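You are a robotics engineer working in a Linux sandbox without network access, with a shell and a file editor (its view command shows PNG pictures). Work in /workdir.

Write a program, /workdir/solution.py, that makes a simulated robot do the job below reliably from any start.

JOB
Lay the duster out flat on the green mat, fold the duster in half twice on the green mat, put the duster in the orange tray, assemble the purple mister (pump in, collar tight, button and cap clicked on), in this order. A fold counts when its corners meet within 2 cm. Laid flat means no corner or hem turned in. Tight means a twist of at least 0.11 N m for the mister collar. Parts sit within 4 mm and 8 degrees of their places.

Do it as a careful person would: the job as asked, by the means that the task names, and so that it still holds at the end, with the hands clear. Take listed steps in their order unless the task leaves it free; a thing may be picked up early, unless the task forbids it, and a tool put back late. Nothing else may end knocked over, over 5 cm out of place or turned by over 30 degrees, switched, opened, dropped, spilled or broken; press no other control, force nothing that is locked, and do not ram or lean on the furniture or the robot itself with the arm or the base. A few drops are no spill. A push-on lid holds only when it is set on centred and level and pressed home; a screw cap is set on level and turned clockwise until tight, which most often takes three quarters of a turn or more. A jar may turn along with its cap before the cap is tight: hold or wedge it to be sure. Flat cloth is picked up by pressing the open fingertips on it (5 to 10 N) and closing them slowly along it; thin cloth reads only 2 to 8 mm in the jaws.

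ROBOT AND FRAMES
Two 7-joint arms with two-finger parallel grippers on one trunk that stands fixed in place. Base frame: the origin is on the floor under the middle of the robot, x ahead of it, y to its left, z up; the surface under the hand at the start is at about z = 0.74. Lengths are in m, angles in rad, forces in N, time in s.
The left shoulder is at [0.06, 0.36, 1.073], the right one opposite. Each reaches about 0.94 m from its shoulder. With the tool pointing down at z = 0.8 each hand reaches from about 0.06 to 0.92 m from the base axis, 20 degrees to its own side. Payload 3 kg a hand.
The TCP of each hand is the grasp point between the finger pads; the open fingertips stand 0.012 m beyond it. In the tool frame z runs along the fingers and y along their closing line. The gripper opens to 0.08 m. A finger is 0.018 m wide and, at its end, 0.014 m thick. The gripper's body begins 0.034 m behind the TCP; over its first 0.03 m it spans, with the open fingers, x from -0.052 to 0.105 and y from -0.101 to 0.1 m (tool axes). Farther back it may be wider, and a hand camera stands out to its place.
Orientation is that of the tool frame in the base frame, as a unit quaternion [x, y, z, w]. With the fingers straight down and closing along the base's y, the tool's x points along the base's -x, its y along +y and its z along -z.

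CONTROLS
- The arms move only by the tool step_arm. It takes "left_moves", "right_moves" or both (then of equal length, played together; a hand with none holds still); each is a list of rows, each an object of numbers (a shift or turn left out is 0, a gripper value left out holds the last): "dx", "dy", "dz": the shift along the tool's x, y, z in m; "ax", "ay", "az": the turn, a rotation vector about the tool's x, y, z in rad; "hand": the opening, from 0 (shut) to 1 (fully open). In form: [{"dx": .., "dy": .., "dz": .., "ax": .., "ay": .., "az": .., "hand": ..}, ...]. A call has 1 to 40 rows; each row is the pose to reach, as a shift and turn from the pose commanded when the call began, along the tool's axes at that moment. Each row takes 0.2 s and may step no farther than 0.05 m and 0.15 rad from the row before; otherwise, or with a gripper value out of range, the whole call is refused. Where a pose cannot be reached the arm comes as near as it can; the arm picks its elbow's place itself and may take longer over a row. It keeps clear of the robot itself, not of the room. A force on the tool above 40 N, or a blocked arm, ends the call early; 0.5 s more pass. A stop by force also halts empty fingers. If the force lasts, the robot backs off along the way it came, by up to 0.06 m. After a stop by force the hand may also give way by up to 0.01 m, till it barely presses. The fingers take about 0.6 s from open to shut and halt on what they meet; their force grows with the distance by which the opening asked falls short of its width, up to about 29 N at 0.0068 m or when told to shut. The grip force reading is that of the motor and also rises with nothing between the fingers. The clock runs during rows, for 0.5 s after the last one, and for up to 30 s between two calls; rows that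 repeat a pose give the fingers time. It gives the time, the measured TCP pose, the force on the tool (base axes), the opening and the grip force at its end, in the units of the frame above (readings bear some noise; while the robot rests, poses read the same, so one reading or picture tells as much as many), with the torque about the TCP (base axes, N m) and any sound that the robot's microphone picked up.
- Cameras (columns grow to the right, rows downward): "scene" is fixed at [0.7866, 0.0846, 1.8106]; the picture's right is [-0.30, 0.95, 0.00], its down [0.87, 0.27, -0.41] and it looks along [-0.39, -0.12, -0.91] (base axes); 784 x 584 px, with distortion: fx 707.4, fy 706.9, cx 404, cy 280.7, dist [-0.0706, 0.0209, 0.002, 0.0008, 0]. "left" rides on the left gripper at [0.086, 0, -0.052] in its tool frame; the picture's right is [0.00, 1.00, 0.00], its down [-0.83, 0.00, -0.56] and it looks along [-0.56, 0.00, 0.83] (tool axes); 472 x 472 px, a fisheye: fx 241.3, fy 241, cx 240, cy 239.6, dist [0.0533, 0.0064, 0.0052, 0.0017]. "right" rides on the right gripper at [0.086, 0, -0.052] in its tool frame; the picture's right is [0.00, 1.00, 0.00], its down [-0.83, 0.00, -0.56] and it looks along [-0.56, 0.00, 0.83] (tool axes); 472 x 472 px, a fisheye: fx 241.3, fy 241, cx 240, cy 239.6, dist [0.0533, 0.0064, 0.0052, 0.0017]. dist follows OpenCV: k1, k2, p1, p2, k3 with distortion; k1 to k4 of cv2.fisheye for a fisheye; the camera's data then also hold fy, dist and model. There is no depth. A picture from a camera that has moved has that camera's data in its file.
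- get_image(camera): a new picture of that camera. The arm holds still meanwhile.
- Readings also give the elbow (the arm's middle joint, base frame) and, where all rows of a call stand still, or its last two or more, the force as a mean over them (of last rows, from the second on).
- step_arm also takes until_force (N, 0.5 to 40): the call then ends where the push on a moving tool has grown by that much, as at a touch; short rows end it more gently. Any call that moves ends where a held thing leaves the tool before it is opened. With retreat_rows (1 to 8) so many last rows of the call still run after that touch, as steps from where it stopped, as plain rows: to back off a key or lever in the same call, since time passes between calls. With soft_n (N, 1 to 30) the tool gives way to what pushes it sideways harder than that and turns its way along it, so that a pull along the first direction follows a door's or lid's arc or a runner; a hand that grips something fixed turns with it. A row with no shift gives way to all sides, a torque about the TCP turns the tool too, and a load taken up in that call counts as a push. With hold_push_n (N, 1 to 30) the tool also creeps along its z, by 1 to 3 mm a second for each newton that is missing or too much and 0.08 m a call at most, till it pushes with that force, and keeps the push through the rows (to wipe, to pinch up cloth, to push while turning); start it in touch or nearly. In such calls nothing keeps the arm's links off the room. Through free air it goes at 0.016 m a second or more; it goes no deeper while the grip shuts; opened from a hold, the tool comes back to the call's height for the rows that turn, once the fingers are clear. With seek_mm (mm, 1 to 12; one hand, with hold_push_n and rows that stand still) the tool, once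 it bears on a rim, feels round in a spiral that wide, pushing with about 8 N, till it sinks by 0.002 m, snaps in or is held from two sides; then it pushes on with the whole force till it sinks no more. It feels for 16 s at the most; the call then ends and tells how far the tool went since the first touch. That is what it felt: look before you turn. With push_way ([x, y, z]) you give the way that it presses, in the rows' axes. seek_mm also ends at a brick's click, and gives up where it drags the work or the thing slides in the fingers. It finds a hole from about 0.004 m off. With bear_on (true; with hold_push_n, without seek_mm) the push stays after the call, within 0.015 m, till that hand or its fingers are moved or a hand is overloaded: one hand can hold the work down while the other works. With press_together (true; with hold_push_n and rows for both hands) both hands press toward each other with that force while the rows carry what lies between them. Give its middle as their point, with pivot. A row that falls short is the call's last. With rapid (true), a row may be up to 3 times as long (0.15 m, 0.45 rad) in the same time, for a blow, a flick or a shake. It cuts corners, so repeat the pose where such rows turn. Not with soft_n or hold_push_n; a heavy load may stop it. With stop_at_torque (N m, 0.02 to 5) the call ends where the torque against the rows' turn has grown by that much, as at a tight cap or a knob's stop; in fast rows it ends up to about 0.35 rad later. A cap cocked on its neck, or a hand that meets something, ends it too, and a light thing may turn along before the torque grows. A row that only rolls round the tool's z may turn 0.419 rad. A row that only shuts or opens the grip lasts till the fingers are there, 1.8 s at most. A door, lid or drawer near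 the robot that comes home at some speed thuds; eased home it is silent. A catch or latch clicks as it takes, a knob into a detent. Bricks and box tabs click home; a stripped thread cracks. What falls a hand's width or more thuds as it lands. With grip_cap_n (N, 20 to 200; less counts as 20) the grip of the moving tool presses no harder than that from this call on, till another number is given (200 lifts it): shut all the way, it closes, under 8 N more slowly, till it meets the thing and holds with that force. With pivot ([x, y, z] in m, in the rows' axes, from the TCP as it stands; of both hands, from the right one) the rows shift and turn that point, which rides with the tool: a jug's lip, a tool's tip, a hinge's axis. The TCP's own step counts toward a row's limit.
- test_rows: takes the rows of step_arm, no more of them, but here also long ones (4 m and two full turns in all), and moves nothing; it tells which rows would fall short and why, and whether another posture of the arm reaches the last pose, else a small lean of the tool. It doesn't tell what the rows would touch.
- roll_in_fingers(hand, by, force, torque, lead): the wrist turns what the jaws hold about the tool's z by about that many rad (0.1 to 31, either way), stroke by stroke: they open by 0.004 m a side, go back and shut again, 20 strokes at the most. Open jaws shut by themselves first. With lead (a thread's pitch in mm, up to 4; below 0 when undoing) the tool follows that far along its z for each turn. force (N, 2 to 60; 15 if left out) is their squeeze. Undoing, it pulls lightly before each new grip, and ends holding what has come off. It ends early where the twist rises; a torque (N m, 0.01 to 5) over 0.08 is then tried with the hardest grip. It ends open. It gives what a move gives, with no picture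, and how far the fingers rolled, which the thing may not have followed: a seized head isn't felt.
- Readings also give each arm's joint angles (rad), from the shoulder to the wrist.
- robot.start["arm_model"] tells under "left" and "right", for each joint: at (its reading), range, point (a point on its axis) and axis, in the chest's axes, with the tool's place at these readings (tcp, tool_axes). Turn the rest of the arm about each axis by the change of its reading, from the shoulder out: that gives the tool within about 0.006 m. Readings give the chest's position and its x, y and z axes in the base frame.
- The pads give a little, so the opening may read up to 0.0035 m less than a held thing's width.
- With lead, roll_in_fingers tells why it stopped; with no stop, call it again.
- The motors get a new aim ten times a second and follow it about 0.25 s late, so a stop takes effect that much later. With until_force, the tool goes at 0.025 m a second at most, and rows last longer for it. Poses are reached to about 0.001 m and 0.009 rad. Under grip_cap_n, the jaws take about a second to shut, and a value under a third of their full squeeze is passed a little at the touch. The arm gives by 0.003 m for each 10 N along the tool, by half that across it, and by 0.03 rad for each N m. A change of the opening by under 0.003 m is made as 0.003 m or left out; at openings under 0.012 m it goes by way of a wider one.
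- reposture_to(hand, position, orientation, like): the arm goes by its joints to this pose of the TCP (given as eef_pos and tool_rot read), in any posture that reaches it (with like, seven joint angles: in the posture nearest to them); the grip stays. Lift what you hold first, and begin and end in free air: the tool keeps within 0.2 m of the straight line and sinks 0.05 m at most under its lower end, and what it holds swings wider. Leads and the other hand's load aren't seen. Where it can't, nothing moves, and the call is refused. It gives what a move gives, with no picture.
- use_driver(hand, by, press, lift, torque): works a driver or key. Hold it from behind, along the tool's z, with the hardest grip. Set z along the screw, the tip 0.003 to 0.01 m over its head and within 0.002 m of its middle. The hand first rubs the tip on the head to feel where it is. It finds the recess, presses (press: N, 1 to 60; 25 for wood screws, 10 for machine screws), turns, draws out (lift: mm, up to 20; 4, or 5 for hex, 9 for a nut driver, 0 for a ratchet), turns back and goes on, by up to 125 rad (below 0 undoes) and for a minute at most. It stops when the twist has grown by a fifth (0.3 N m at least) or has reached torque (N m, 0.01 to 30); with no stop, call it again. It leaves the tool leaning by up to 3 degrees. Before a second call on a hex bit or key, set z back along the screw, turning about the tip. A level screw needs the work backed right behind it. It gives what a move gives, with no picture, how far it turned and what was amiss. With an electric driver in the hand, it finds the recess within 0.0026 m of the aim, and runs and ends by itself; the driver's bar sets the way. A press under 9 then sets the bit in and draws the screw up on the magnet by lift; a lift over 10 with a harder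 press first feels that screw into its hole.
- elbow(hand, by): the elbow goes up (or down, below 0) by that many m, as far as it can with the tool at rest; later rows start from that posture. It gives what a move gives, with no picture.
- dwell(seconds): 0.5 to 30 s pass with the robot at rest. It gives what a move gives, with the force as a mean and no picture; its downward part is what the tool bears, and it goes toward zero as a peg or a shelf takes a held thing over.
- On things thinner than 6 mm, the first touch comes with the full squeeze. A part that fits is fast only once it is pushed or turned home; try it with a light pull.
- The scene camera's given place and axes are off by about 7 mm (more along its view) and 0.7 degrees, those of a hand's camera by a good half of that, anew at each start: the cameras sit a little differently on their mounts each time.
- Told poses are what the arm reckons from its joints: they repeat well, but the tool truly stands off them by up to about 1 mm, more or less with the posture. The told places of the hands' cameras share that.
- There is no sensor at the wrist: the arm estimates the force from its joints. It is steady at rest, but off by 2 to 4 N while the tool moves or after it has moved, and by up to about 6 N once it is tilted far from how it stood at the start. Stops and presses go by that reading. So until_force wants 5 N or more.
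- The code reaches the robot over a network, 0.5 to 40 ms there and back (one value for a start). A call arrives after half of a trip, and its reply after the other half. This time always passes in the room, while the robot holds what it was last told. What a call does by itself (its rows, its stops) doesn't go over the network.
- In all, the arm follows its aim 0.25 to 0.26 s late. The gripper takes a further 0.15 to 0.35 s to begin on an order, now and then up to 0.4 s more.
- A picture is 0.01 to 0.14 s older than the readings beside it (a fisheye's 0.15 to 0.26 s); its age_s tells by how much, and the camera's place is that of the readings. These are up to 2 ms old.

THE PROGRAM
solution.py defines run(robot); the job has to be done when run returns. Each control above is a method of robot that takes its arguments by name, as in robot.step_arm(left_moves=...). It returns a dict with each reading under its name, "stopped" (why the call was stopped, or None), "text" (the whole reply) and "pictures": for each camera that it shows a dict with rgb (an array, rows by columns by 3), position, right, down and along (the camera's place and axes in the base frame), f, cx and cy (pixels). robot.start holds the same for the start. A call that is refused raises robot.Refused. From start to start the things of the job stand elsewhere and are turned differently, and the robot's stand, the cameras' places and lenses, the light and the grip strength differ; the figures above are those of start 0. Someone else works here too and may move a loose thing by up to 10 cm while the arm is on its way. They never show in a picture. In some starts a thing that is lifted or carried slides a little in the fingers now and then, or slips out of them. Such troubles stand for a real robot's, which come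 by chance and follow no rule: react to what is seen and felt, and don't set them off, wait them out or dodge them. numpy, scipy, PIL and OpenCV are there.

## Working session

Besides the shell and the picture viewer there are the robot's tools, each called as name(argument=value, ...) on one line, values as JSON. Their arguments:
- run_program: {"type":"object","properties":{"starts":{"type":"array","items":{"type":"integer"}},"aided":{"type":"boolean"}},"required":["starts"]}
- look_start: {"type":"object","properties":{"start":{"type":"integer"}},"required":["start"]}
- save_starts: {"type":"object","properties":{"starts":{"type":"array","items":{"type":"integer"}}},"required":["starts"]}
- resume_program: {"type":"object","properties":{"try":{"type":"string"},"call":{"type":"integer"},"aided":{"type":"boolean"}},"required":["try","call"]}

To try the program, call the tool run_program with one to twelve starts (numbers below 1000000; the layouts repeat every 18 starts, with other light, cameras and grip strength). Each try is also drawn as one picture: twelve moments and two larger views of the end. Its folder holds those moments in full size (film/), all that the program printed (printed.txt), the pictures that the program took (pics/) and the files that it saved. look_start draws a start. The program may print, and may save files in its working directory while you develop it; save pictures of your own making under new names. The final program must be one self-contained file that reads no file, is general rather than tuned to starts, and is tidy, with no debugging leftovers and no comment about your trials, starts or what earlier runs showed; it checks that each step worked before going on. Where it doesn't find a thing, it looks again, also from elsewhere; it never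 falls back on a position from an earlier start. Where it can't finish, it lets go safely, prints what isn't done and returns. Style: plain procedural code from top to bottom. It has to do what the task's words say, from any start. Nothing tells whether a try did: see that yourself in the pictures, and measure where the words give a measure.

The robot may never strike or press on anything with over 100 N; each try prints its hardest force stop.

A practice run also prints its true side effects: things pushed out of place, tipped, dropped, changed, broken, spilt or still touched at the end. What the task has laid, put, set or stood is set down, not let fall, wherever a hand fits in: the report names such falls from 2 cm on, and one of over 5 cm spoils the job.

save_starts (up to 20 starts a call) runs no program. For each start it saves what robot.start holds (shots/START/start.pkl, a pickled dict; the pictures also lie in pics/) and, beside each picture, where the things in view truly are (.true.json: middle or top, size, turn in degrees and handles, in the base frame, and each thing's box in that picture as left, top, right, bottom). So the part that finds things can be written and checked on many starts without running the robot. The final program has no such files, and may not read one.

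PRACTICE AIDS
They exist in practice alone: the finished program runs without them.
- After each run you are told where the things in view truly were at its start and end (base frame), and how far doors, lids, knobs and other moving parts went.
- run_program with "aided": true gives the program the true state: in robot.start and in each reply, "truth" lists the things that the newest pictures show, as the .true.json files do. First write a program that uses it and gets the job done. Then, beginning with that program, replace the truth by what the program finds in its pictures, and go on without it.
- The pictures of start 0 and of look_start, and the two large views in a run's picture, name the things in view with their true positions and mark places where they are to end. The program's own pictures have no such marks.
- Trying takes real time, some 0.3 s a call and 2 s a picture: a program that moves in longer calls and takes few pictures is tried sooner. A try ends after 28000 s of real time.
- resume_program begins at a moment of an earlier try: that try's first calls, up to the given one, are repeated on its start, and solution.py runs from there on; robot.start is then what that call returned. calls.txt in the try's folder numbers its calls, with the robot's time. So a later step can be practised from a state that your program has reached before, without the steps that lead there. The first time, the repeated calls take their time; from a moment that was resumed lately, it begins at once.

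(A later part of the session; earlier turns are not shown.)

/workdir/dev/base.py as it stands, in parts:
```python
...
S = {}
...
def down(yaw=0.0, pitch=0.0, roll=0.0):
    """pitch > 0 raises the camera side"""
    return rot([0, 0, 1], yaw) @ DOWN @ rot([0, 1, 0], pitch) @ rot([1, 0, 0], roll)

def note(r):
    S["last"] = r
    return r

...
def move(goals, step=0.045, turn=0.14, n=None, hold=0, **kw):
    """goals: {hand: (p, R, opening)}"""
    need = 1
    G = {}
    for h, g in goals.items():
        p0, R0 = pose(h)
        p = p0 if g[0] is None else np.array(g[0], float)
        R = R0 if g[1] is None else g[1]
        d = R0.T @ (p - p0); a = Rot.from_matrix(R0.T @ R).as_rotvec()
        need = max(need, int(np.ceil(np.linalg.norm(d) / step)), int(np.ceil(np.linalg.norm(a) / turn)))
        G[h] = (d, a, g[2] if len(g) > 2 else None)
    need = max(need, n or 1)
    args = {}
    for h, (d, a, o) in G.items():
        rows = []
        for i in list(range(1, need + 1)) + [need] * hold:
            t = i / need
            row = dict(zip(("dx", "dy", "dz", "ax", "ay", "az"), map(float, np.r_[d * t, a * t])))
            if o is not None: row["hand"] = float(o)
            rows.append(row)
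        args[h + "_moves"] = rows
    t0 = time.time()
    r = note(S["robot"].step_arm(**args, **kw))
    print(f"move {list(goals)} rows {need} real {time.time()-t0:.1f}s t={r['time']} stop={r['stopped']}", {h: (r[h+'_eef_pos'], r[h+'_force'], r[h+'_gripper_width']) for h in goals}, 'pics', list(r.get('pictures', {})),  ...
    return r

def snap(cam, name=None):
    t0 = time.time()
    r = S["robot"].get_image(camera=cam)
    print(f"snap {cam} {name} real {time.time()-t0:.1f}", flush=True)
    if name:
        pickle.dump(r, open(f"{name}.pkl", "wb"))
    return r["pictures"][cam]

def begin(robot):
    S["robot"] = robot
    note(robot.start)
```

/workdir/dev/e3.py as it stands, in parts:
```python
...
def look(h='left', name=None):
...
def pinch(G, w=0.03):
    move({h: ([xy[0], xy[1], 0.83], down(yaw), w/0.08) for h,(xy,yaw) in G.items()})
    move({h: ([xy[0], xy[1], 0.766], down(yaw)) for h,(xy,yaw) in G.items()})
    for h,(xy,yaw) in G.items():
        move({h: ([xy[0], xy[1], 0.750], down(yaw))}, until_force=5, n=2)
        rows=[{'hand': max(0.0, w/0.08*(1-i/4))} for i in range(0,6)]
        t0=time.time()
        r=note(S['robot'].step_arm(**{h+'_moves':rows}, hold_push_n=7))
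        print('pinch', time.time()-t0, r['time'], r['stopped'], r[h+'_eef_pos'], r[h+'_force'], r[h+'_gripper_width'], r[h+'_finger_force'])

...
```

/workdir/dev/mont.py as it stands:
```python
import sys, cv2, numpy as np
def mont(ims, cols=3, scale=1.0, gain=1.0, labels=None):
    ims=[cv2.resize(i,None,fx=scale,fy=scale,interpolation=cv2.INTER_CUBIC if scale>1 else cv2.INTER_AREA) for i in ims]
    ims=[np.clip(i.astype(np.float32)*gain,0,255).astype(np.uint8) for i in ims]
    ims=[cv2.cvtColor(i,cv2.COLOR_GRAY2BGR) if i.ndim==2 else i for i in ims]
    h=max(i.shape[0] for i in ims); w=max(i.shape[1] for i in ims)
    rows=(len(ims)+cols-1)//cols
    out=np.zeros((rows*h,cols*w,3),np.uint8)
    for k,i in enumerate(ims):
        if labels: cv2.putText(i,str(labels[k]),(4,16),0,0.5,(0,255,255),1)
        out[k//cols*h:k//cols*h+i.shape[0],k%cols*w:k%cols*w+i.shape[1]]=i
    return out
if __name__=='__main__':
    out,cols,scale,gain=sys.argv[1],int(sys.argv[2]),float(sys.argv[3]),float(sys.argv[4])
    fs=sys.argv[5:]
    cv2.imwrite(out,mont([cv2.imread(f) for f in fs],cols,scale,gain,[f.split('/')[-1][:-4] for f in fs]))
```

resume_program(try="003_start0", call=21, aided=true)

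```text
start 0: the program ran to its end; ended at 57 s after 12 calls; force stops 0; side effects: none; picture: runs/004_start0/film.png
truly, at the start (base frame, m): duster middle [0.553, 0.104, 0.759], its own corners [[0.503, 0.028, 0.744], [0.453, 0.104, 0.749], [0.626, 0.138, 0.744], [0.663, 0.053, 0.745]], 32% lying open; green mat top [0.525, 0.068, 0.743], turned 90.0 degrees; duster tray top [0.64, -0.265, 0.744], turned -94.0 degrees; mister pump middle [0.459, -0.335, 0.817], turned -90.0 degrees; mister collar middle [0.368, -0.254, 0.76], turned -96.0 degrees; spray button middle [0.353, -0.185, 0.756], turned -23.0 degrees; mister cap middle [0.404, -0.337, 0.762], turned -43.0 degrees; mister bottle middle [0.44, -0.188, 0.81], turned -90.0 degrees; turmeric pot middle [0.375, -0.425, 0.767], turned 90.0 degrees; salt pot middle [0.455, -0.425, 0.767], turned 90.0 degrees; mister board middle [0.425, -0.25, 0.786], turned -90.0 degrees; coriander pot middle [0.535, -0.425, 0.767], turned 90.0 degrees; cardamom pot middle [0.375, -0.507, 0.767], turned 90.0 degrees; pepper pot middle [0.455, -0.507, 0.767], turned 90.0 degrees; chilli pot middle [0.535, -0.507, 0.767], turned 90.0 degrees; cumin pot middle [0.615, -0.425, 0.767], turned 90.0 degrees
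truly, at the end (base frame, m): duster middle [0.478, 0.018, 0.755], its own corners [[0.596, 0.071, 0.761], [0.488, 0.15, 0.744], [0.389, -0.021, 0.751], [0.487, 0.102, 0.759]], 39% lying open; green mat top [0.525, 0.068, 0.743], turned 90.0 degrees; duster tray top [0.64, -0.265, 0.744], turned -94.0 degrees; mister pump middle [0.459, -0.335, 0.817], turned -90.0 degrees; mister collar middle [0.368, -0.254, 0.76], turned -96.0 degrees; spray button middle [0.353, -0.185, 0.756], turned -23.0 degrees; mister cap middle [0.404, -0.337, 0.762], turned -43.0 degrees; blue tape gun middle [0.518, 0.334, 0.769], turned 0.0 degrees; brown carton right wall middle [0.485, 0.49, 0.744], turned to 2.0 degrees (shut 90.0, open 0.0); brown carton right top flap middle [0.57, 0.49, 0.744], turned to -0.0 degrees (shut 90.0, open 0.0); mango pickle tub middle [0.672, 0.467, 0.774], turned -90.0 degrees; mister bottle middle [0.44, -0.188, 0.81], turned -90.0 degrees; brown carton right bottom flap middle [0.4, 0.49, 0.744], turned to -0.0 degrees (shut 90.0, open 0.0); brown carton back wall middle [0.485, 0.52, 0.751], turned to 178.0 degrees (shut 90.0, open 0.0); brown carton back top flap middle [0.574, 0.52, 0.751], turned to 0.0 degrees (shut 90.0, open 0.0); brown carton back bottom flap middle [0.396, 0.52, 0.751], turned to 0.0 degrees (shut 90.0, open 0.0)
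truly, parts that move: brown carton right top flap turns from 90 (shut) to 0 (open) degrees: -0 at the start, -0 to -0 on the way, -0 at the end; brown carton right wall turns from 90 (shut) to 0 (open) degrees: 2 at the start, 2 to 2 on the way, 2 at the end; brown carton right bottom flap turns from 90 (shut) to 0 (open) degrees: -0 at the start, -0 to -0 on the way, -0 at the end; brown carton back wall turns from 90 (shut) to 0 (open) degrees: 178 at the start, 178 to 178 on the way, 178 at the end; brown carton back top flap turns from 90 (shut) to 0 (open) degrees: 0 at the start, 0 to 0 on the way, 0 at the end; brown carton back bottom flap turns from 90 (shut) to 0 (open) degrees: 0 at the start, 0 to 0 on the way, 0 at the end
move ['left', 'right'] rows 12 real 2.3s t=32.7 stop=None {'left': ([0.5609, 0.0682, 1.05], [0.1, 0.1, -0.1], 0.0799), 'right': ([0.4498, -0.3004, 1.0504], [-2.9, 1.3, -0.2], 0.08)} pics []
LOOK 1 {'name': 'duster', 'centre': [0.478, 0.018, 0.755], 'corners': [[0.352, -0.022, 0.757], [0.508, -0.054, 0.754], [0.611, 0.031, 0.747], [0.49, 0.147, 0.744]], 'top_z': 0.793, 'own_corners': [[0.596, 0.071, 0.762], [0.49, 0.147, 0.744], [0.389, -0.021, 0.751], [0.487, 0.102, 0.76]], 'lies_open': 0.39}
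move ['left'] rows 12 real 2.4s t=36.0 stop=None {'left': ([0.4898, 0.1346, 0.83], [0.5, 0.3, -0.4], 0.0301)} pics []
move ['left'] rows 2 real 1.2s t=36.9 stop=None {'left': ([0.4908, 0.1347, 0.7658], [0.4, 0.7, -0.4], 0.0301)} pics []
move ['left'] rows 2 real 2.3s t=38.2 stop=stopped in row 2 (left hand): the force on the tool changed by as much as was asked; the commanded pose now lies on the row's line, as far along as the tool got {'left': ([0.4909, 0.1349, 0.7569], [0.5, 0.8, 2.1], 0.0302)} pics []
pinch 18.39746403694153 46.3 None [0.4909, 0.1345, 0.7569] [-0.3, 0.3, 6.1] 0.0 12.8
move ['left'] rows 12 real 4.5s t=49.7 stop=None {'left': ([0.4999, 0.0989, 1.1577], [0.2, 1.0, 0.0], 0.0)} pics []
snap left None real 1.4
move ['left'] rows 4 real 1.2s t=51.5 stop=None {'left': ([0.5246, -0.0702, 1.1308], [0.3, 0.6, -0.1], 0.0)} pics []
move ['left'] rows 16 real 3.5s t=55.2 stop=None {'left': ([0.526, 0.2185, 0.7789], [0.1, 0.0, -0.8], 0.0)} pics []
move ['right'] rows 8 real 1.5s t=57.4 stop=None {'right': ([0.5598, 0.0006, 1.0004], [-0.8, -3.0, -0.1], 0.08)} pics []
LOOK 2 {'name': 'duster', 'centre': [0.478, 0.018, 0.755], 'corners': [[0.351, -0.022, 0.757], [0.508, -0.055, 0.753], [0.611, 0.031, 0.747], [0.488, 0.15, 0.744]], 'top_z': 0.793, 'own_corners': [[0.596, 0.071, 0.761], [0.488, 0.15, 0.744], [0.389, -0.021, 0.751], [0.487, 0.102, 0.759]], 'lies_open': 0.39}
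```

```bash
cd /workdir; R=runs/004_start0; python3 dev/mont.py v/a.png 2 1.6 1.3 $R/top*.png
```

```text
(no output)
```

View /workdir/v/a.png

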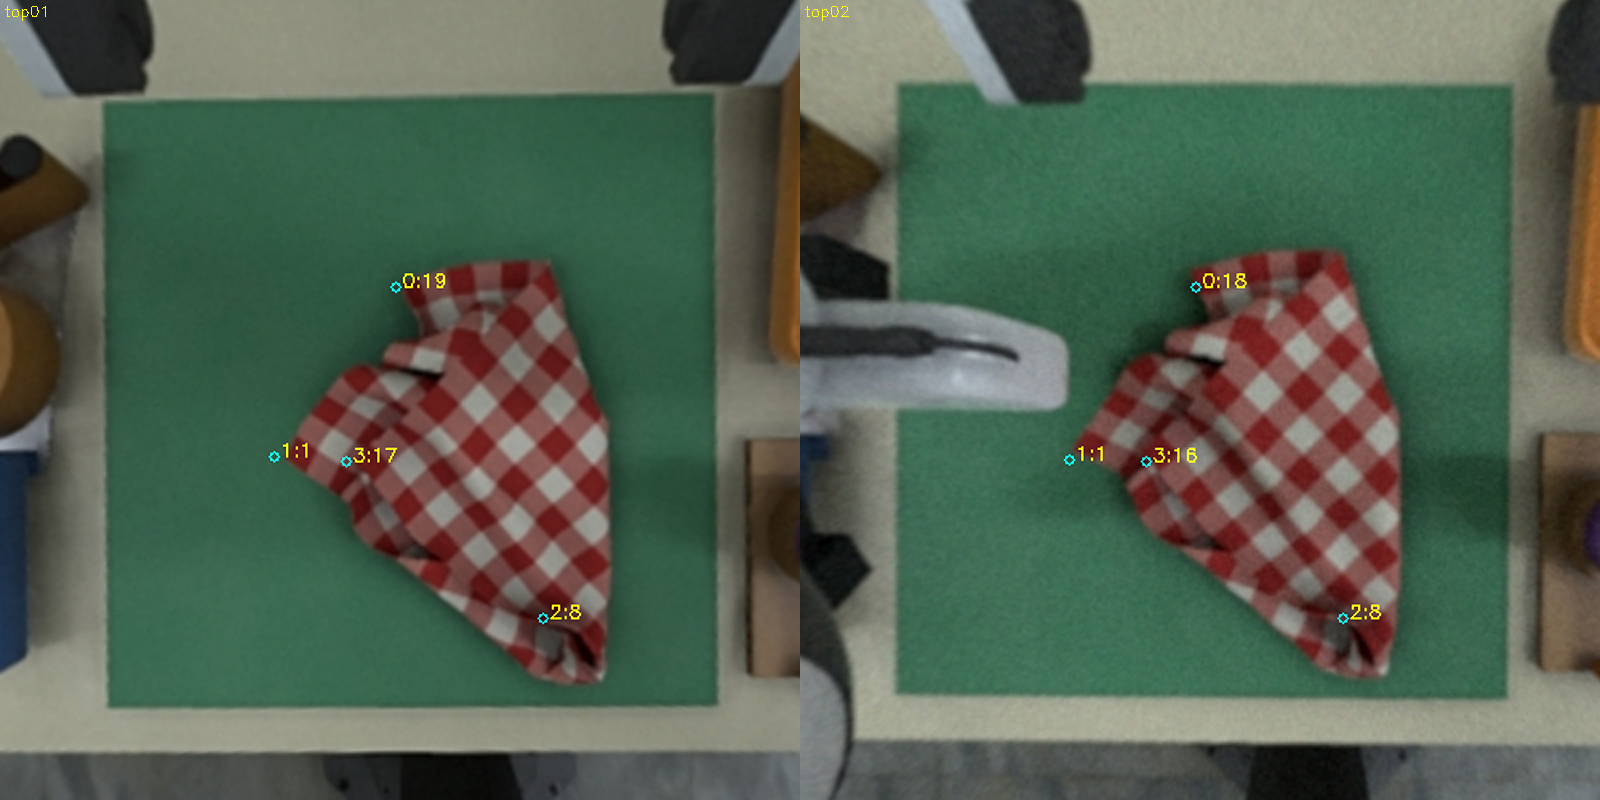

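```bash
cd /workdir; python3 - <<'EOF'
s=open('dev/e3.py').read()
i=s.index('def run')
open('dev/x.py','w').write(s[:i].replace("""        rows=[{'hand': max(0.0, w/0.08*(1-i/4))} for i in range(0,6)]""","""        rows=[{'hand': w/0.08},{'hand':0.0},{'hand':0.0}]"""))
EOF
cat > dev/e4.py <<'EOF'
def run(robot):
    begin(robot)
    c=np.array([0.49,0.147])
    pinch({'left':(c+[0.002,-0.028],np.pi/2)})
    snap('left')
    move({'left': ([0.50, 0.10, 1.16], down(0))}, hold=2)
    snap('left')
    move({'left': ([0.525, -0.07, 1.13], down(0))}, hold=2)
    move({'left': ([0.525, 0.22, 0.78], down(0))}, step=0.03)
    move({'right': ([0.56,0.0,1.0], down(0,0.35))})
    look('right')
EOF
cat dev/base.py dev/cam.py dev/x.py dev/e4.py > solution.py; cat runs/004_start0/calls.txt | tail -14
```

```text
20 29.7 s step_arm
21 29.8 s get_image
22 32.7 s step_arm
23 32.7 s get_image
24 36.0 s step_arm
25 36.9 s step_arm
26 38.2 s step_arm
27 46.3 s step_arm
28 49.7 s step_arm
29 49.7 s get_image
30 51.5 s step_arm
31 55.2 s step_arm
32 57.4 s step_arm
33 57.4 s get_image
```

resume_program(try="003_start0", call=21, aided=true)

```text
start 0: the program ran to its end; ended at 53 s after 11 calls; force stops 0; side effects: duster is still touched; picture: runs/005_start0/film.png
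truly, at the start (base frame, m): duster middle [0.553, 0.104, 0.759], its own corners [[0.503, 0.028, 0.744], [0.453, 0.104, 0.749], [0.626, 0.138, 0.744], [0.663, 0.053, 0.745]], 32% lying open; green mat top [0.525, 0.068, 0.743], turned 90.0 degrees; duster tray top [0.64, -0.265, 0.744], turned -94.0 degrees; mister pump middle [0.459, -0.335, 0.817], turned -90.0 degrees; mister collar middle [0.368, -0.254, 0.76], turned -96.0 degrees; spray button middle [0.353, -0.185, 0.756], turned -23.0 degrees; mister cap middle [0.404, -0.337, 0.762], turned -43.0 degrees; mister bottle middle [0.44, -0.188, 0.81], turned -90.0 degrees; turmeric pot middle [0.375, -0.425, 0.767], turned 90.0 degrees; salt pot middle [0.455, -0.425, 0.767], turned 90.0 degrees; mister board middle [0.425, -0.25, 0.786], turned -90.0 degrees; coriander pot middle [0.535, -0.425, 0.767], turned 90.0 degrees; cardamom pot middle [0.375, -0.507, 0.767], turned 90.0 degrees; pepper pot middle [0.455, -0.507, 0.767], turned 90.0 degrees; chilli pot middle [0.535, -0.507, 0.767], turned 90.0 degrees; cumin pot middle [0.615, -0.425, 0.767], turned 90.0 degrees
truly, at the end (base frame, m): duster middle [0.491, 0.082, 0.757], its own corners [[0.502, -0.011, 0.748], [0.531, 0.201, 0.744], [0.549, 0.022, 0.755], [0.435, 0.1, 0.747]], 30% lying open; green mat top [0.525, 0.068, 0.743], turned 90.0 degrees; duster tray top [0.64, -0.265, 0.744], turned -94.0 degrees; mister pump middle [0.459, -0.335, 0.817], turned -90.0 degrees; mister collar middle [0.368, -0.254, 0.76], turned -96.0 degrees; spray button middle [0.353, -0.185, 0.756], turned -23.0 degrees; mister cap middle [0.404, -0.337, 0.762], turned -43.0 degrees; blue tape gun middle [0.518, 0.334, 0.769], turned 0.0 degrees; brown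 carton right wall middle [0.485, 0.49, 0.744], turned to 2.0 degrees (shut 90.0, open 0.0); brown carton right top flap middle [0.57, 0.49, 0.744], turned to -0.0 degrees (shut 90.0, open 0.0); mango pickle tub middle [0.672, 0.467, 0.774], turned -90.0 degrees; mister bottle middle [0.44, -0.188, 0.81], turned -90.0 degrees; brown carton right bottom flap middle [0.4, 0.49, 0.744], turned to -0.0 degrees (shut 90.0, open 0.0); brown carton back wall middle [0.485, 0.52, 0.751], turned to 178.0 degrees (shut 90.0, open 0.0); brown carton back top flap middle [0.574, 0.52, 0.751], turned to 0.0 degrees (shut 90.0, open 0.0); brown carton back bottom flap middle [0.396, 0.52, 0.751], turned to 0.0 degrees (shut 90.0, open 0.0)
truly, parts that move: brown carton right wall turns from 90 (shut) to 0 (open) degrees: 2 at the start, 2 to 2 on the way, 2 at the end; brown carton right top flap turns from 90 (shut) to 0 (open) degrees: -0 at the start, -0 to -0 on the way, -0 at the end; brown carton right bottom flap turns from 90 (shut) to 0 (open) degrees: -0 at the start, -0 to -0 on the way, -0 at the end; brown carton back wall turns from 90 (shut) to 0 (open) degrees: 178 at the start, 178 to 178 on the way, 178 at the end; brown carton back top flap turns from 90 (shut) to 0 (open) degrees: 0 at the start, 0 to 0 on the way, 0 at the end; brown carton back bottom flap turns from 90 (shut) to 0 (open) degrees: 0 at the start, 0 to 0 on the way, 0 at the end
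move ['left'] rows 12 real 2.7s t=32.7 stop=None {'left': ([0.4931, 0.1185, 0.8295], [-0.1, 0.6, 0.0], 0.0299)} pics []
move ['left'] rows 2 real 1.6s t=33.7 stop=None {'left': ([0.4914, 0.119, 0.7661], [0.4, 0.2, 0.3], 0.0299)} pics []
move ['left'] rows 2 real 3.5s t=34.9 stop=stopped in row 2 (left hand): the force on the tool changed by as much as was asked; the commanded pose now lies on the row's line, as far along as the tool got {'left': ([0.4917, 0.1187, 0.7573], [-0.5, -0.3, 1.6], 0.0299)} pics []
pinch 14.48535704612732 40.9 None [0.4931, 0.1196, 0.757] [1.7, 0.1, 7.2] 0.0028 7.1
snap left None real 2.4
move ['left'] rows 12 real 12.4s t=44.3 stop=None {'left': ([0.4993, 0.0981, 1.1577], [0.7, -0.3, 0.6], 0.0022)} pics []
snap left None real 1.6
move ['left'] rows 4 real 4.8s t=46.1 stop=None {'left': ([0.5246, -0.0703, 1.1293], [-0.1, 0.3, -1.2], 0.0022)} pics []
move ['left'] rows 16 real 13.8s t=49.8 stop=None {'left': ([0.5262, 0.219, 0.7794], [0.7, 0.5, -0.8], 0.0022)} pics []
move ['right'] rows 13 real 8.3s t=53.0 stop=None {'right': ([0.5599, -0.0001, 0.9994], [-2.0, -3.4, 0.0], 0.08)} pics []
LOOK 1 {'name': 'duster', 'centre': [0.491, 0.082, 0.757], 'corners': [[0.503, 0.215, 0.766], [0.414, -0.02, 0.746], [0.566, -0.009, 0.744], [0.521, 0.222, 0.748]], 'top_z': 0.788, 'own_corners': [[0.502, -0.011, 0.748], [0.531, 0.201, 0.744], [0.549, 0.022, 0.755], [0.435, 0.1, 0.747]], 'lies_open': 0.3}
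```

```bash
cd /workdir; R=runs/005_start0; python3 dev/mont.py v/a.png 3 1.0 1.3 $(ls $R/pics/*_left.png | tail -2) $R/top*.png
```

```text
(no output)
```

View /workdir/v/a.png

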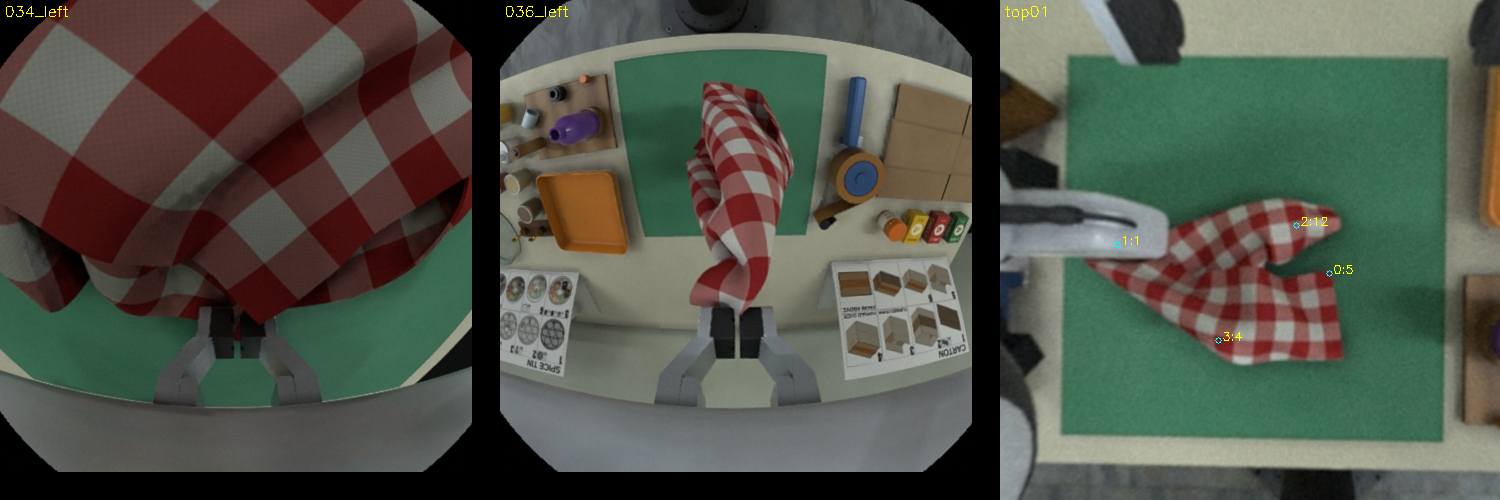

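```bash
cd /workdir; python3 - <<'EOF'
s=open('dev/base.py').read()
s=s.replace('def begin(robot):','''def log(*a):
    with open('log.txt','a') as f: print(*a,file=f)

def corners_true():
    d=[x for x in S['last'].get('truth',[]) if x['name']=='duster']
    return (d[0]['own_corners'], d[0]['lies_open'], d[0]['top_z']) if d else None

def begin(robot):''')
s=s.replace('''print(f"move {list(goals)} rows''','''log(f"move rows''').replace(""", 'pics', list(r.get('pictures', {})), flush=True)""",", corners_true())")
s=s.replace("stop={r['stopped']}","stop={str(r['stopped'])[:60]}")
s=s.replace('''print(f"snap {cam} {name} real {time.time()-t0:.1f}", flush=True)''','''S['last']['truth']=r.get('truth',[]); log('snap',cam,corners_true())''')
open('dev/base.py','w').write(s)
s=open('dev/x.py').read().replace('print(','log(')
open('dev/x.py','w').write(s)
EOF
cat > dev/e4.py <<'EOF'
def run(robot):
    begin(robot)
    move({'right': ([0.50,-0.22,1.05], down(np.pi/2,-0.7))})
    move({'left': ([0.525, 0.1, 1.2], down(0))}, hold=2)
    snap('right')
    move({'left': ([0.525, 0.1, 1.2], down(-np.pi/2))}, hold=2)
    snap('right')
    rows=[{'dz':z} for z in [-0.08,0.02,-0.08,0.02,-0.08,0.02,0,0]]
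    note(robot.step_arm(left_moves=rows,rapid=True))
    snap('right')
EOF
cat dev/base.py dev/cam.py dev/x.py dev/e4.py > solution.py; tail -1 runs/005_start0/calls.txt
```

```text
32 53.0 s get_image
```

resume_program(try="005_start0", call=32, aided=true)

```text
start 0: the program ran to its end; ended at 65 s after 7 calls; force stops 0; side effects: duster is still touched; picture: runs/006_start0/film.png
truly, at the start (base frame, m): duster middle [0.553, 0.104, 0.759], its own corners [[0.503, 0.028, 0.744], [0.453, 0.104, 0.749], [0.626, 0.138, 0.744], [0.663, 0.053, 0.745]], 32% lying open; green mat top [0.525, 0.068, 0.743], turned 90.0 degrees; duster tray top [0.64, -0.265, 0.744], turned -94.0 degrees; mister pump middle [0.459, -0.335, 0.817], turned -90.0 degrees; mister collar middle [0.368, -0.254, 0.76], turned -96.0 degrees; spray button middle [0.353, -0.185, 0.756], turned -23.0 degrees; mister cap middle [0.404, -0.337, 0.762], turned -43.0 degrees; mister bottle middle [0.44, -0.188, 0.81], turned -90.0 degrees; turmeric pot middle [0.375, -0.425, 0.767], turned 90.0 degrees; salt pot middle [0.455, -0.425, 0.767], turned 90.0 degrees; mister board middle [0.425, -0.25, 0.786], turned -90.0 degrees; coriander pot middle [0.535, -0.425, 0.767], turned 90.0 degrees; cardamom pot middle [0.375, -0.507, 0.767], turned 90.0 degrees; pepper pot middle [0.455, -0.507, 0.767], turned 90.0 degrees; chilli pot middle [0.535, -0.507, 0.767], turned 90.0 degrees; cumin pot middle [0.615, -0.425, 0.767], turned 90.0 degrees
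truly, at the end (base frame, m): duster middle [0.521, 0.114, 1.011], its own corners [[0.549, 0.112, 0.935], [0.53, 0.086, 1.162], [0.587, 0.093, 0.957], [0.503, 0.167, 0.828]], 14% lying open; green mat top [0.525, 0.068, 0.743], turned 90.0 degrees; duster tray top [0.64, -0.265, 0.744], turned -94.0 degrees; mister pump middle [0.459, -0.335, 0.817], turned -90.0 degrees; mister collar middle [0.368, -0.254, 0.76], turned -96.0 degrees; spray button middle [0.353, -0.185, 0.756], turned -23.0 degrees; mister cap middle [0.404, -0.337, 0.762], turned -43.0 degrees; mister bottle middle [0.44, -0.188, 0.81], turned -90.0 degrees; mister board middle [0.425, -0.25, 0.786], turned -90.0 degrees; orange tray middle [0.64, -0.265, 0.757], turned -94.0 degrees; coriander pot middle [0.535, -0.425, 0.767], turned 90.0 degrees; salt pot middle [0.455, -0.425, 0.767], turned 90.0 degrees; cumin pot middle [0.615, -0.425, 0.767], turned 90.0 degrees; turmeric pot middle [0.375, -0.425, 0.767], turned 90.0 degrees; spice spoon middle [0.686, -0.43, 0.779], turned -90.0 degrees; chilli pot middle [0.535, -0.507, 0.767], turned 90.0 degrees
truly, parts that move: brown carton right wall turns from 90 (shut) to 0 (open) degrees: 2 at the start, 2 to 2 on the way, 2 at the end; brown carton right top flap turns from 90 (shut) to 0 (open) degrees: -0 at the start, -0 to -0 on the way, -0 at the end; brown carton right bottom flap turns from 90 (shut) to 0 (open) degrees: -0 at the start, -0 to -0 on the way, -0 at the end; brown carton back wall turns from 90 (shut) to 0 (open) degrees: 178 at the start, 178 to 178 on the way, 178 at the end; brown carton back top flap turns from 90 (shut) to 0 (open) degrees: 0 at the start, 0 to 0 on the way, 0 at the end; brown carton back bottom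 flap turns from 90 (shut) to 0 (open) degrees: 0 at the start, 0 to 0 on the way, 0 at the end
```

```bash
cd /workdir; R=runs/006_start0; cat $R/log.txt; python3 dev/mont.py v/a.png 3 1.2 1.1 $(ls $R/pics/*_right.png | tail -3)
```

```text
move rows 14 real 7.7s t=56.4 stop=None {'right': ([0.5003, -0.2202, 1.0492], [0.9, -4.1, 1.6], 0.08)} ([[0.502, -0.011, 0.748], [0.531, 0.201, 0.744], [0.549, 0.022, 0.755], [0.435, 0.1, 0.747]], 0.3, 0.788)
move rows 10 real 8.7s t=59.3 stop=None {'left': ([0.5256, 0.0992, 1.1999], [1.3, 0.0, -1.0], 0.0022)} ([[0.501, 0.116, 0.942], [0.536, 0.101, 1.159], [0.565, 0.109, 0.956], [0.431, 0.129, 0.84]], 0.13, 1.196)
snap right ([[0.502, 0.112, 0.942], [0.536, 0.1, 1.159], [0.565, 0.101, 0.956], [0.432, 0.13, 0.839]], 0.13, 1.196)
move rows 12 real 6.7s t=62.7 stop=None {'left': ([0.526, 0.0998, 1.1999], [0.4, 0.0, -1.1], 0.0019)} ([[0.547, 0.108, 0.935], [0.532, 0.086, 1.163], [0.586, 0.09, 0.957], [0.5, 0.171, 0.83]], 0.14, 1.195)
snap right ([[0.547, 0.107, 0.935], [0.532, 0.086, 1.163], [0.586, 0.09, 0.957], [0.5, 0.169, 0.83]], 0.14, 1.195)
snap right ([[0.549, 0.111, 0.936], [0.53, 0.086, 1.162], [0.588, 0.092, 0.957], [0.503, 0.166, 0.828]], 0.14, 1.196)
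```

View /workdir/v/a.png

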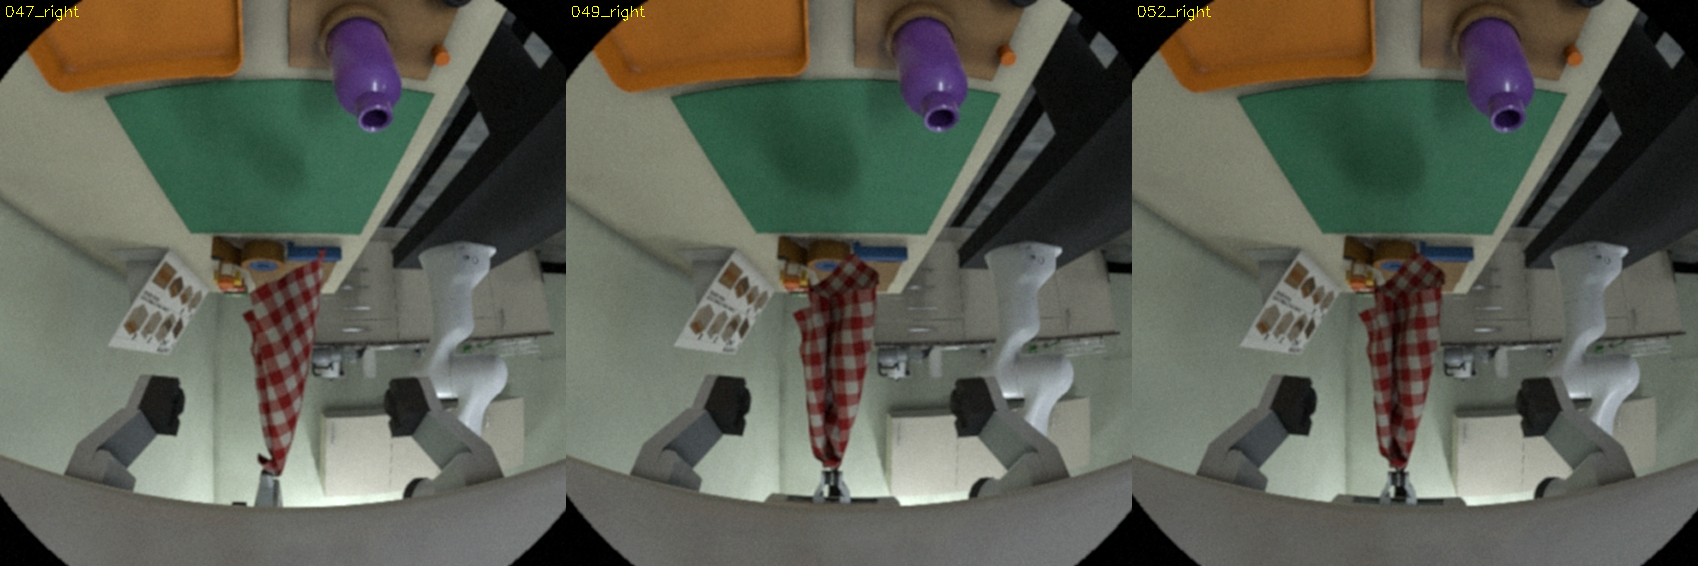

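```bash
cd /workdir; cat > dev/e5.py <<'EOF'
def run(robot):
    begin(robot); print(time.time())
    move({'left': ([0.5, 0.22, 1.0], down(0)), 'right': ([0.5,-0.08,1.0], down(0))})
    move({'left': ([0.5, 0.16, 1.06], down(-np.pi/2,-1.0))})
    snap('left','h1')
    move({'right': ([0.5,-0.08,1.0], down(np.pi/2))})
    snap('left','h2')
    move({'right': ([0.5,-0.08,1.0], down(-1.4))})
    snap('left','h3')
    move({'right': ([0.5,-0.08,1.0], down(0))})
    move({'right': ([0.5,-0.08,1.0], down(np.pi/2))})
    move({'right': ([0.5,-0.05,1.0], down(np.pi/2,-np.pi/2))})
    snap('left','h4')
    print(time.time())
EOF
cat dev/base.py dev/cam.py dev/e5.py > solution.py
```

```text
(no output)
```

run_program(starts=[0,18,4])

```text
start 0: the program ran to its end; ended at 23 s after 11 calls; force stops 0; side effects: none; picture: runs/007_start0/film.png
truly, at the start (base frame, m): duster middle [0.553, 0.104, 0.759], its own corners [[0.503, 0.028, 0.744], [0.453, 0.104, 0.749], [0.626, 0.138, 0.744], [0.663, 0.053, 0.745]], 32% lying open; green mat top [0.525, 0.068, 0.743], turned 90.0 degrees; duster tray top [0.64, -0.265, 0.744], turned -94.0 degrees; mister pump middle [0.459, -0.335, 0.817], turned -90.0 degrees; mister collar middle [0.368, -0.254, 0.76], turned -96.0 degrees; spray button middle [0.353, -0.185, 0.756], turned -23.0 degrees; mister cap middle [0.404, -0.337, 0.762], turned -43.0 degrees; mister bottle middle [0.44, -0.188, 0.81], turned -90.0 degrees; turmeric pot middle [0.375, -0.425, 0.767], turned 90.0 degrees; salt pot middle [0.455, -0.425, 0.767], turned 90.0 degrees; mister board middle [0.425, -0.25, 0.786], turned -90.0 degrees; coriander pot middle [0.535, -0.425, 0.767], turned 90.0 degrees; cardamom pot middle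 [0.375, -0.507, 0.767], turned 90.0 degrees; pepper pot middle [0.455, -0.507, 0.767], turned 90.0 degrees; chilli pot middle [0.535, -0.507, 0.767], turned 90.0 degrees; cumin pot middle [0.615, -0.425, 0.767], turned 90.0 degrees
truly, at the end (base frame, m): duster middle [0.553, 0.104, 0.759], its own corners [[0.503, 0.028, 0.744], [0.453, 0.104, 0.749], [0.626, 0.138, 0.744], [0.663, 0.053, 0.745]], 32% lying open; green mat top [0.525, 0.068, 0.743], turned 90.0 degrees; duster tray top [0.64, -0.265, 0.744], turned -94.0 degrees; mister pump middle [0.459, -0.335, 0.817], turned -90.0 degrees; mister collar middle [0.368, -0.254, 0.76], turned -96.0 degrees; spray button middle [0.353, -0.185, 0.756], turned -23.0 degrees; mister bottle middle [0.44, -0.188, 0.81], turned -90.0 degrees; mister board middle [0.425, -0.25, 0.786], turned -90.0 degrees; blue tape gun middle [0.518, 0.334, 0.769], turned 0.0 degrees; orange tray middle [0.64, -0.265, 0.757], turned -94.0 degrees; coriander pot middle [0.535, -0.425, 0.767], turned 90.0 degrees; salt pot middle [0.455, -0.425, 0.767], turned 90.0 degrees
truly, parts that move: brown carton right wall turns from 90 (shut) to 0 (open) degrees: 2 at the start, 2 to 2 on the way, 2 at the end; brown carton right top flap turns from 90 (shut) to 0 (open) degrees: -0 at the start, -0 to -0 on the way, -0 at the end; brown carton right bottom flap turns from 90 (shut) to 0 (open) degrees: -0 at the start, -0 to -0 on the way, -0 at the end; brown carton back wall turns from 90 (shut) to 0 (open) degrees: 178 at the start, 178 to 178 on the way, 178 at the end
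1798304636.8090107
1798304669.1273534

start 18: the program ran to its end; ended at 22 s after 11 calls; force stops 0; side effects: none; picture: runs/007_start18/film.png
truly, at the start (base frame, m): duster middle [0.553, 0.104, 0.759], its own corners [[0.503, 0.028, 0.744], [0.453, 0.104, 0.749], [0.626, 0.138, 0.744], [0.663, 0.053, 0.745]], 32% lying open; green mat top [0.525, 0.068, 0.743], turned 90.0 degrees; duster tray top [0.64, -0.265, 0.744], turned -94.0 degrees; mister pump middle [0.459, -0.335, 0.817], turned -90.0 degrees; mister collar middle [0.368, -0.254, 0.76], turned -96.0 degrees; spray button middle [0.353, -0.185, 0.756], turned -23.0 degrees; mister cap middle [0.404, -0.337, 0.762], turned -43.0 degrees; coriander pot middle [0.535, -0.425, 0.767], turned 90.0 degrees; cumin pot middle [0.615, -0.425, 0.767], turned 90.0 degrees; spice spoon middle [0.686, -0.43, 0.779], turned -90.0 degrees; salt pot middle [0.455, -0.425, 0.767], turned 90.0 degrees; chilli pot middle [0.535, -0.507, 0.767], turned 90.0 degrees; spice spoon middle [0.686, -0.5, 0.779], turned -90.0 degrees; mister bottle middle [0.44, -0.188, 0.81], turned -90.0 degrees; pepper pot middle [0.455, -0.507, 0.767], turned 90.0 degrees; orange tray middle [0.64, -0.265, 0.757], turned -94.0 degrees
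truly, at the end (base frame, m): duster middle [0.553, 0.104, 0.759], its own corners [[0.503, 0.028, 0.744], [0.453, 0.104, 0.749], [0.626, 0.138, 0.744], [0.663, 0.053, 0.745]], 32% lying open; green mat top [0.525, 0.068, 0.743], turned 90.0 degrees; duster tray top [0.64, -0.265, 0.744], turned -94.0 degrees; mister pump middle [0.459, -0.335, 0.817], turned -90.0 degrees; mister collar middle [0.368, -0.254, 0.76], turned -96.0 degrees; spray button middle [0.353, -0.185, 0.756], turned -23.0 degrees; mister cap middle [0.404, -0.337, 0.762], turned -43.0 degrees; mister bottle middle [0.44, -0.188, 0.81], turned -90.0 degrees; mister board middle [0.425, -0.25, 0.786], turned -90.0 degrees; blue tape gun middle [0.518, 0.334, 0.769], turned 0.0 degrees; orange tray middle [0.64, -0.265, 0.757], turned -94.0 degrees; coriander pot middle [0.535, -0.425, 0.767], turned 90.0 degrees; salt pot middle [0.455, -0.425, 0.767], turned 90.0 degrees
truly, parts that move: brown carton right wall turns from 90 (shut) to 0 (open) degrees: 2 at the start, 2 to 2 on the way, 2 at the end; brown carton right bottom flap turns from 90 (shut) to 0 (open) degrees: -0 at the start, -0 to -0 on the way, -0 at the end; brown carton back wall turns from 90 (shut) to 0 (open) degrees: 178 at the start, 178 to 178 on the way, 178 at the end; brown carton back top flap turns from 90 (shut) to 0 (open) degrees: 0 at the start, 0 to 0 on the way, 0 at the end
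1798304640.1698163
1798304673.5414093

start 4: the program ran to its end; ended at 22 s after 11 calls; force stops 0; side effects: none; picture: runs/007_start4/film.png
truly, at the start (base frame, m): duster middle [0.556, 0.173, 0.759], its own corners [[0.519, 0.115, 0.744], [0.468, 0.176, 0.766], [0.619, 0.248, 0.744], [0.623, 0.082, 0.744]], 27% lying open; green mat top [0.525, 0.168, 0.743], turned 90.0 degrees; duster tray top [0.637, -0.164, 0.744], turned -96.0 degrees; mister pump middle [0.459, -0.235, 0.817], turned -90.0 degrees; mister collar middle [0.393, -0.263, 0.758], turned -137.0 degrees; spray button middle [0.385, -0.188, 0.756], turned -134.0 degrees; mister cap middle [0.359, -0.114, 0.762], turned -37.0 degrees; coriander pot middle [0.535, -0.325, 0.767], turned 90.0 degrees; cumin pot middle [0.615, -0.325, 0.767], turned 90.0 degrees; spice spoon middle [0.686, -0.33, 0.779], turned -90.0 degrees; salt pot middle [0.455, -0.325, 0.767], turned 90.0 degrees; chilli pot middle [0.535, -0.407, 0.767], turned 90.0 degrees; spice spoon middle [0.686, -0.4, 0.779], turned -90.0 degrees; pepper pot middle [0.455, -0.407, 0.767], turned 90.0 degrees; turmeric pot middle [0.375, -0.325, 0.767], turned 90.0 degrees; spoon rest middle [0.685, -0.365, 0.753], turned -90.0 degrees
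truly, at the end (base frame, m): duster middle [0.556, 0.173, 0.759], its own corners [[0.519, 0.115, 0.744], [0.468, 0.176, 0.766], [0.619, 0.248, 0.744], [0.623, 0.082, 0.744]], 27% lying open; green mat top [0.525, 0.168, 0.743], turned 90.0 degrees; duster tray top [0.637, -0.164, 0.744], turned -96.0 degrees; mister pump middle [0.459, -0.235, 0.817], turned -90.0 degrees; spray button middle [0.385, -0.188, 0.756], turned -134.0 degrees; mister cap middle [0.359, -0.114, 0.762], turned -37.0 degrees; mister bottle middle [0.44, -0.088, 0.81], turned -90.0 degrees; mister board middle [0.425, -0.15, 0.786], turned -90.0 degrees; orange tray middle [0.637, -0.164, 0.757], turned -96.0 degrees; coriander pot middle [0.535, -0.325, 0.767], turned 90.0 degrees; salt pot middle [0.455, -0.325, 0.767], turned 90.0 degrees; cumin pot middle [0.615, -0.325, 0.767], turned 90.0 degrees; turmeric pot middle [0.375, -0.325, 0.767], turned 90.0 degrees; spice spoon middle [0.686, -0.33, 0.779], turned -90.0 degrees; blue tape gun middle [0.519, 0.433, 0.769], turned 0.0 degrees; chilli pot middle [0.535, -0.407, 0.767], turned 90.0 degrees
1798304639.731769
1798304670.104963
```

```bash
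cd /workdir; ls runs; R=runs/007_start0; python3 dev/mont.py v/a.png 2 1.7 1.1 $(ls $R/pics/*_left.png | tail -4); python3 dev/mont.py v/b.png 2 1 1.2 runs/00[78]_start*/pics/000_scene.png
```

```text
002_start0
003_start0
004_start0
005_start0
006_start0
007_start0
007_start18
007_start4
```

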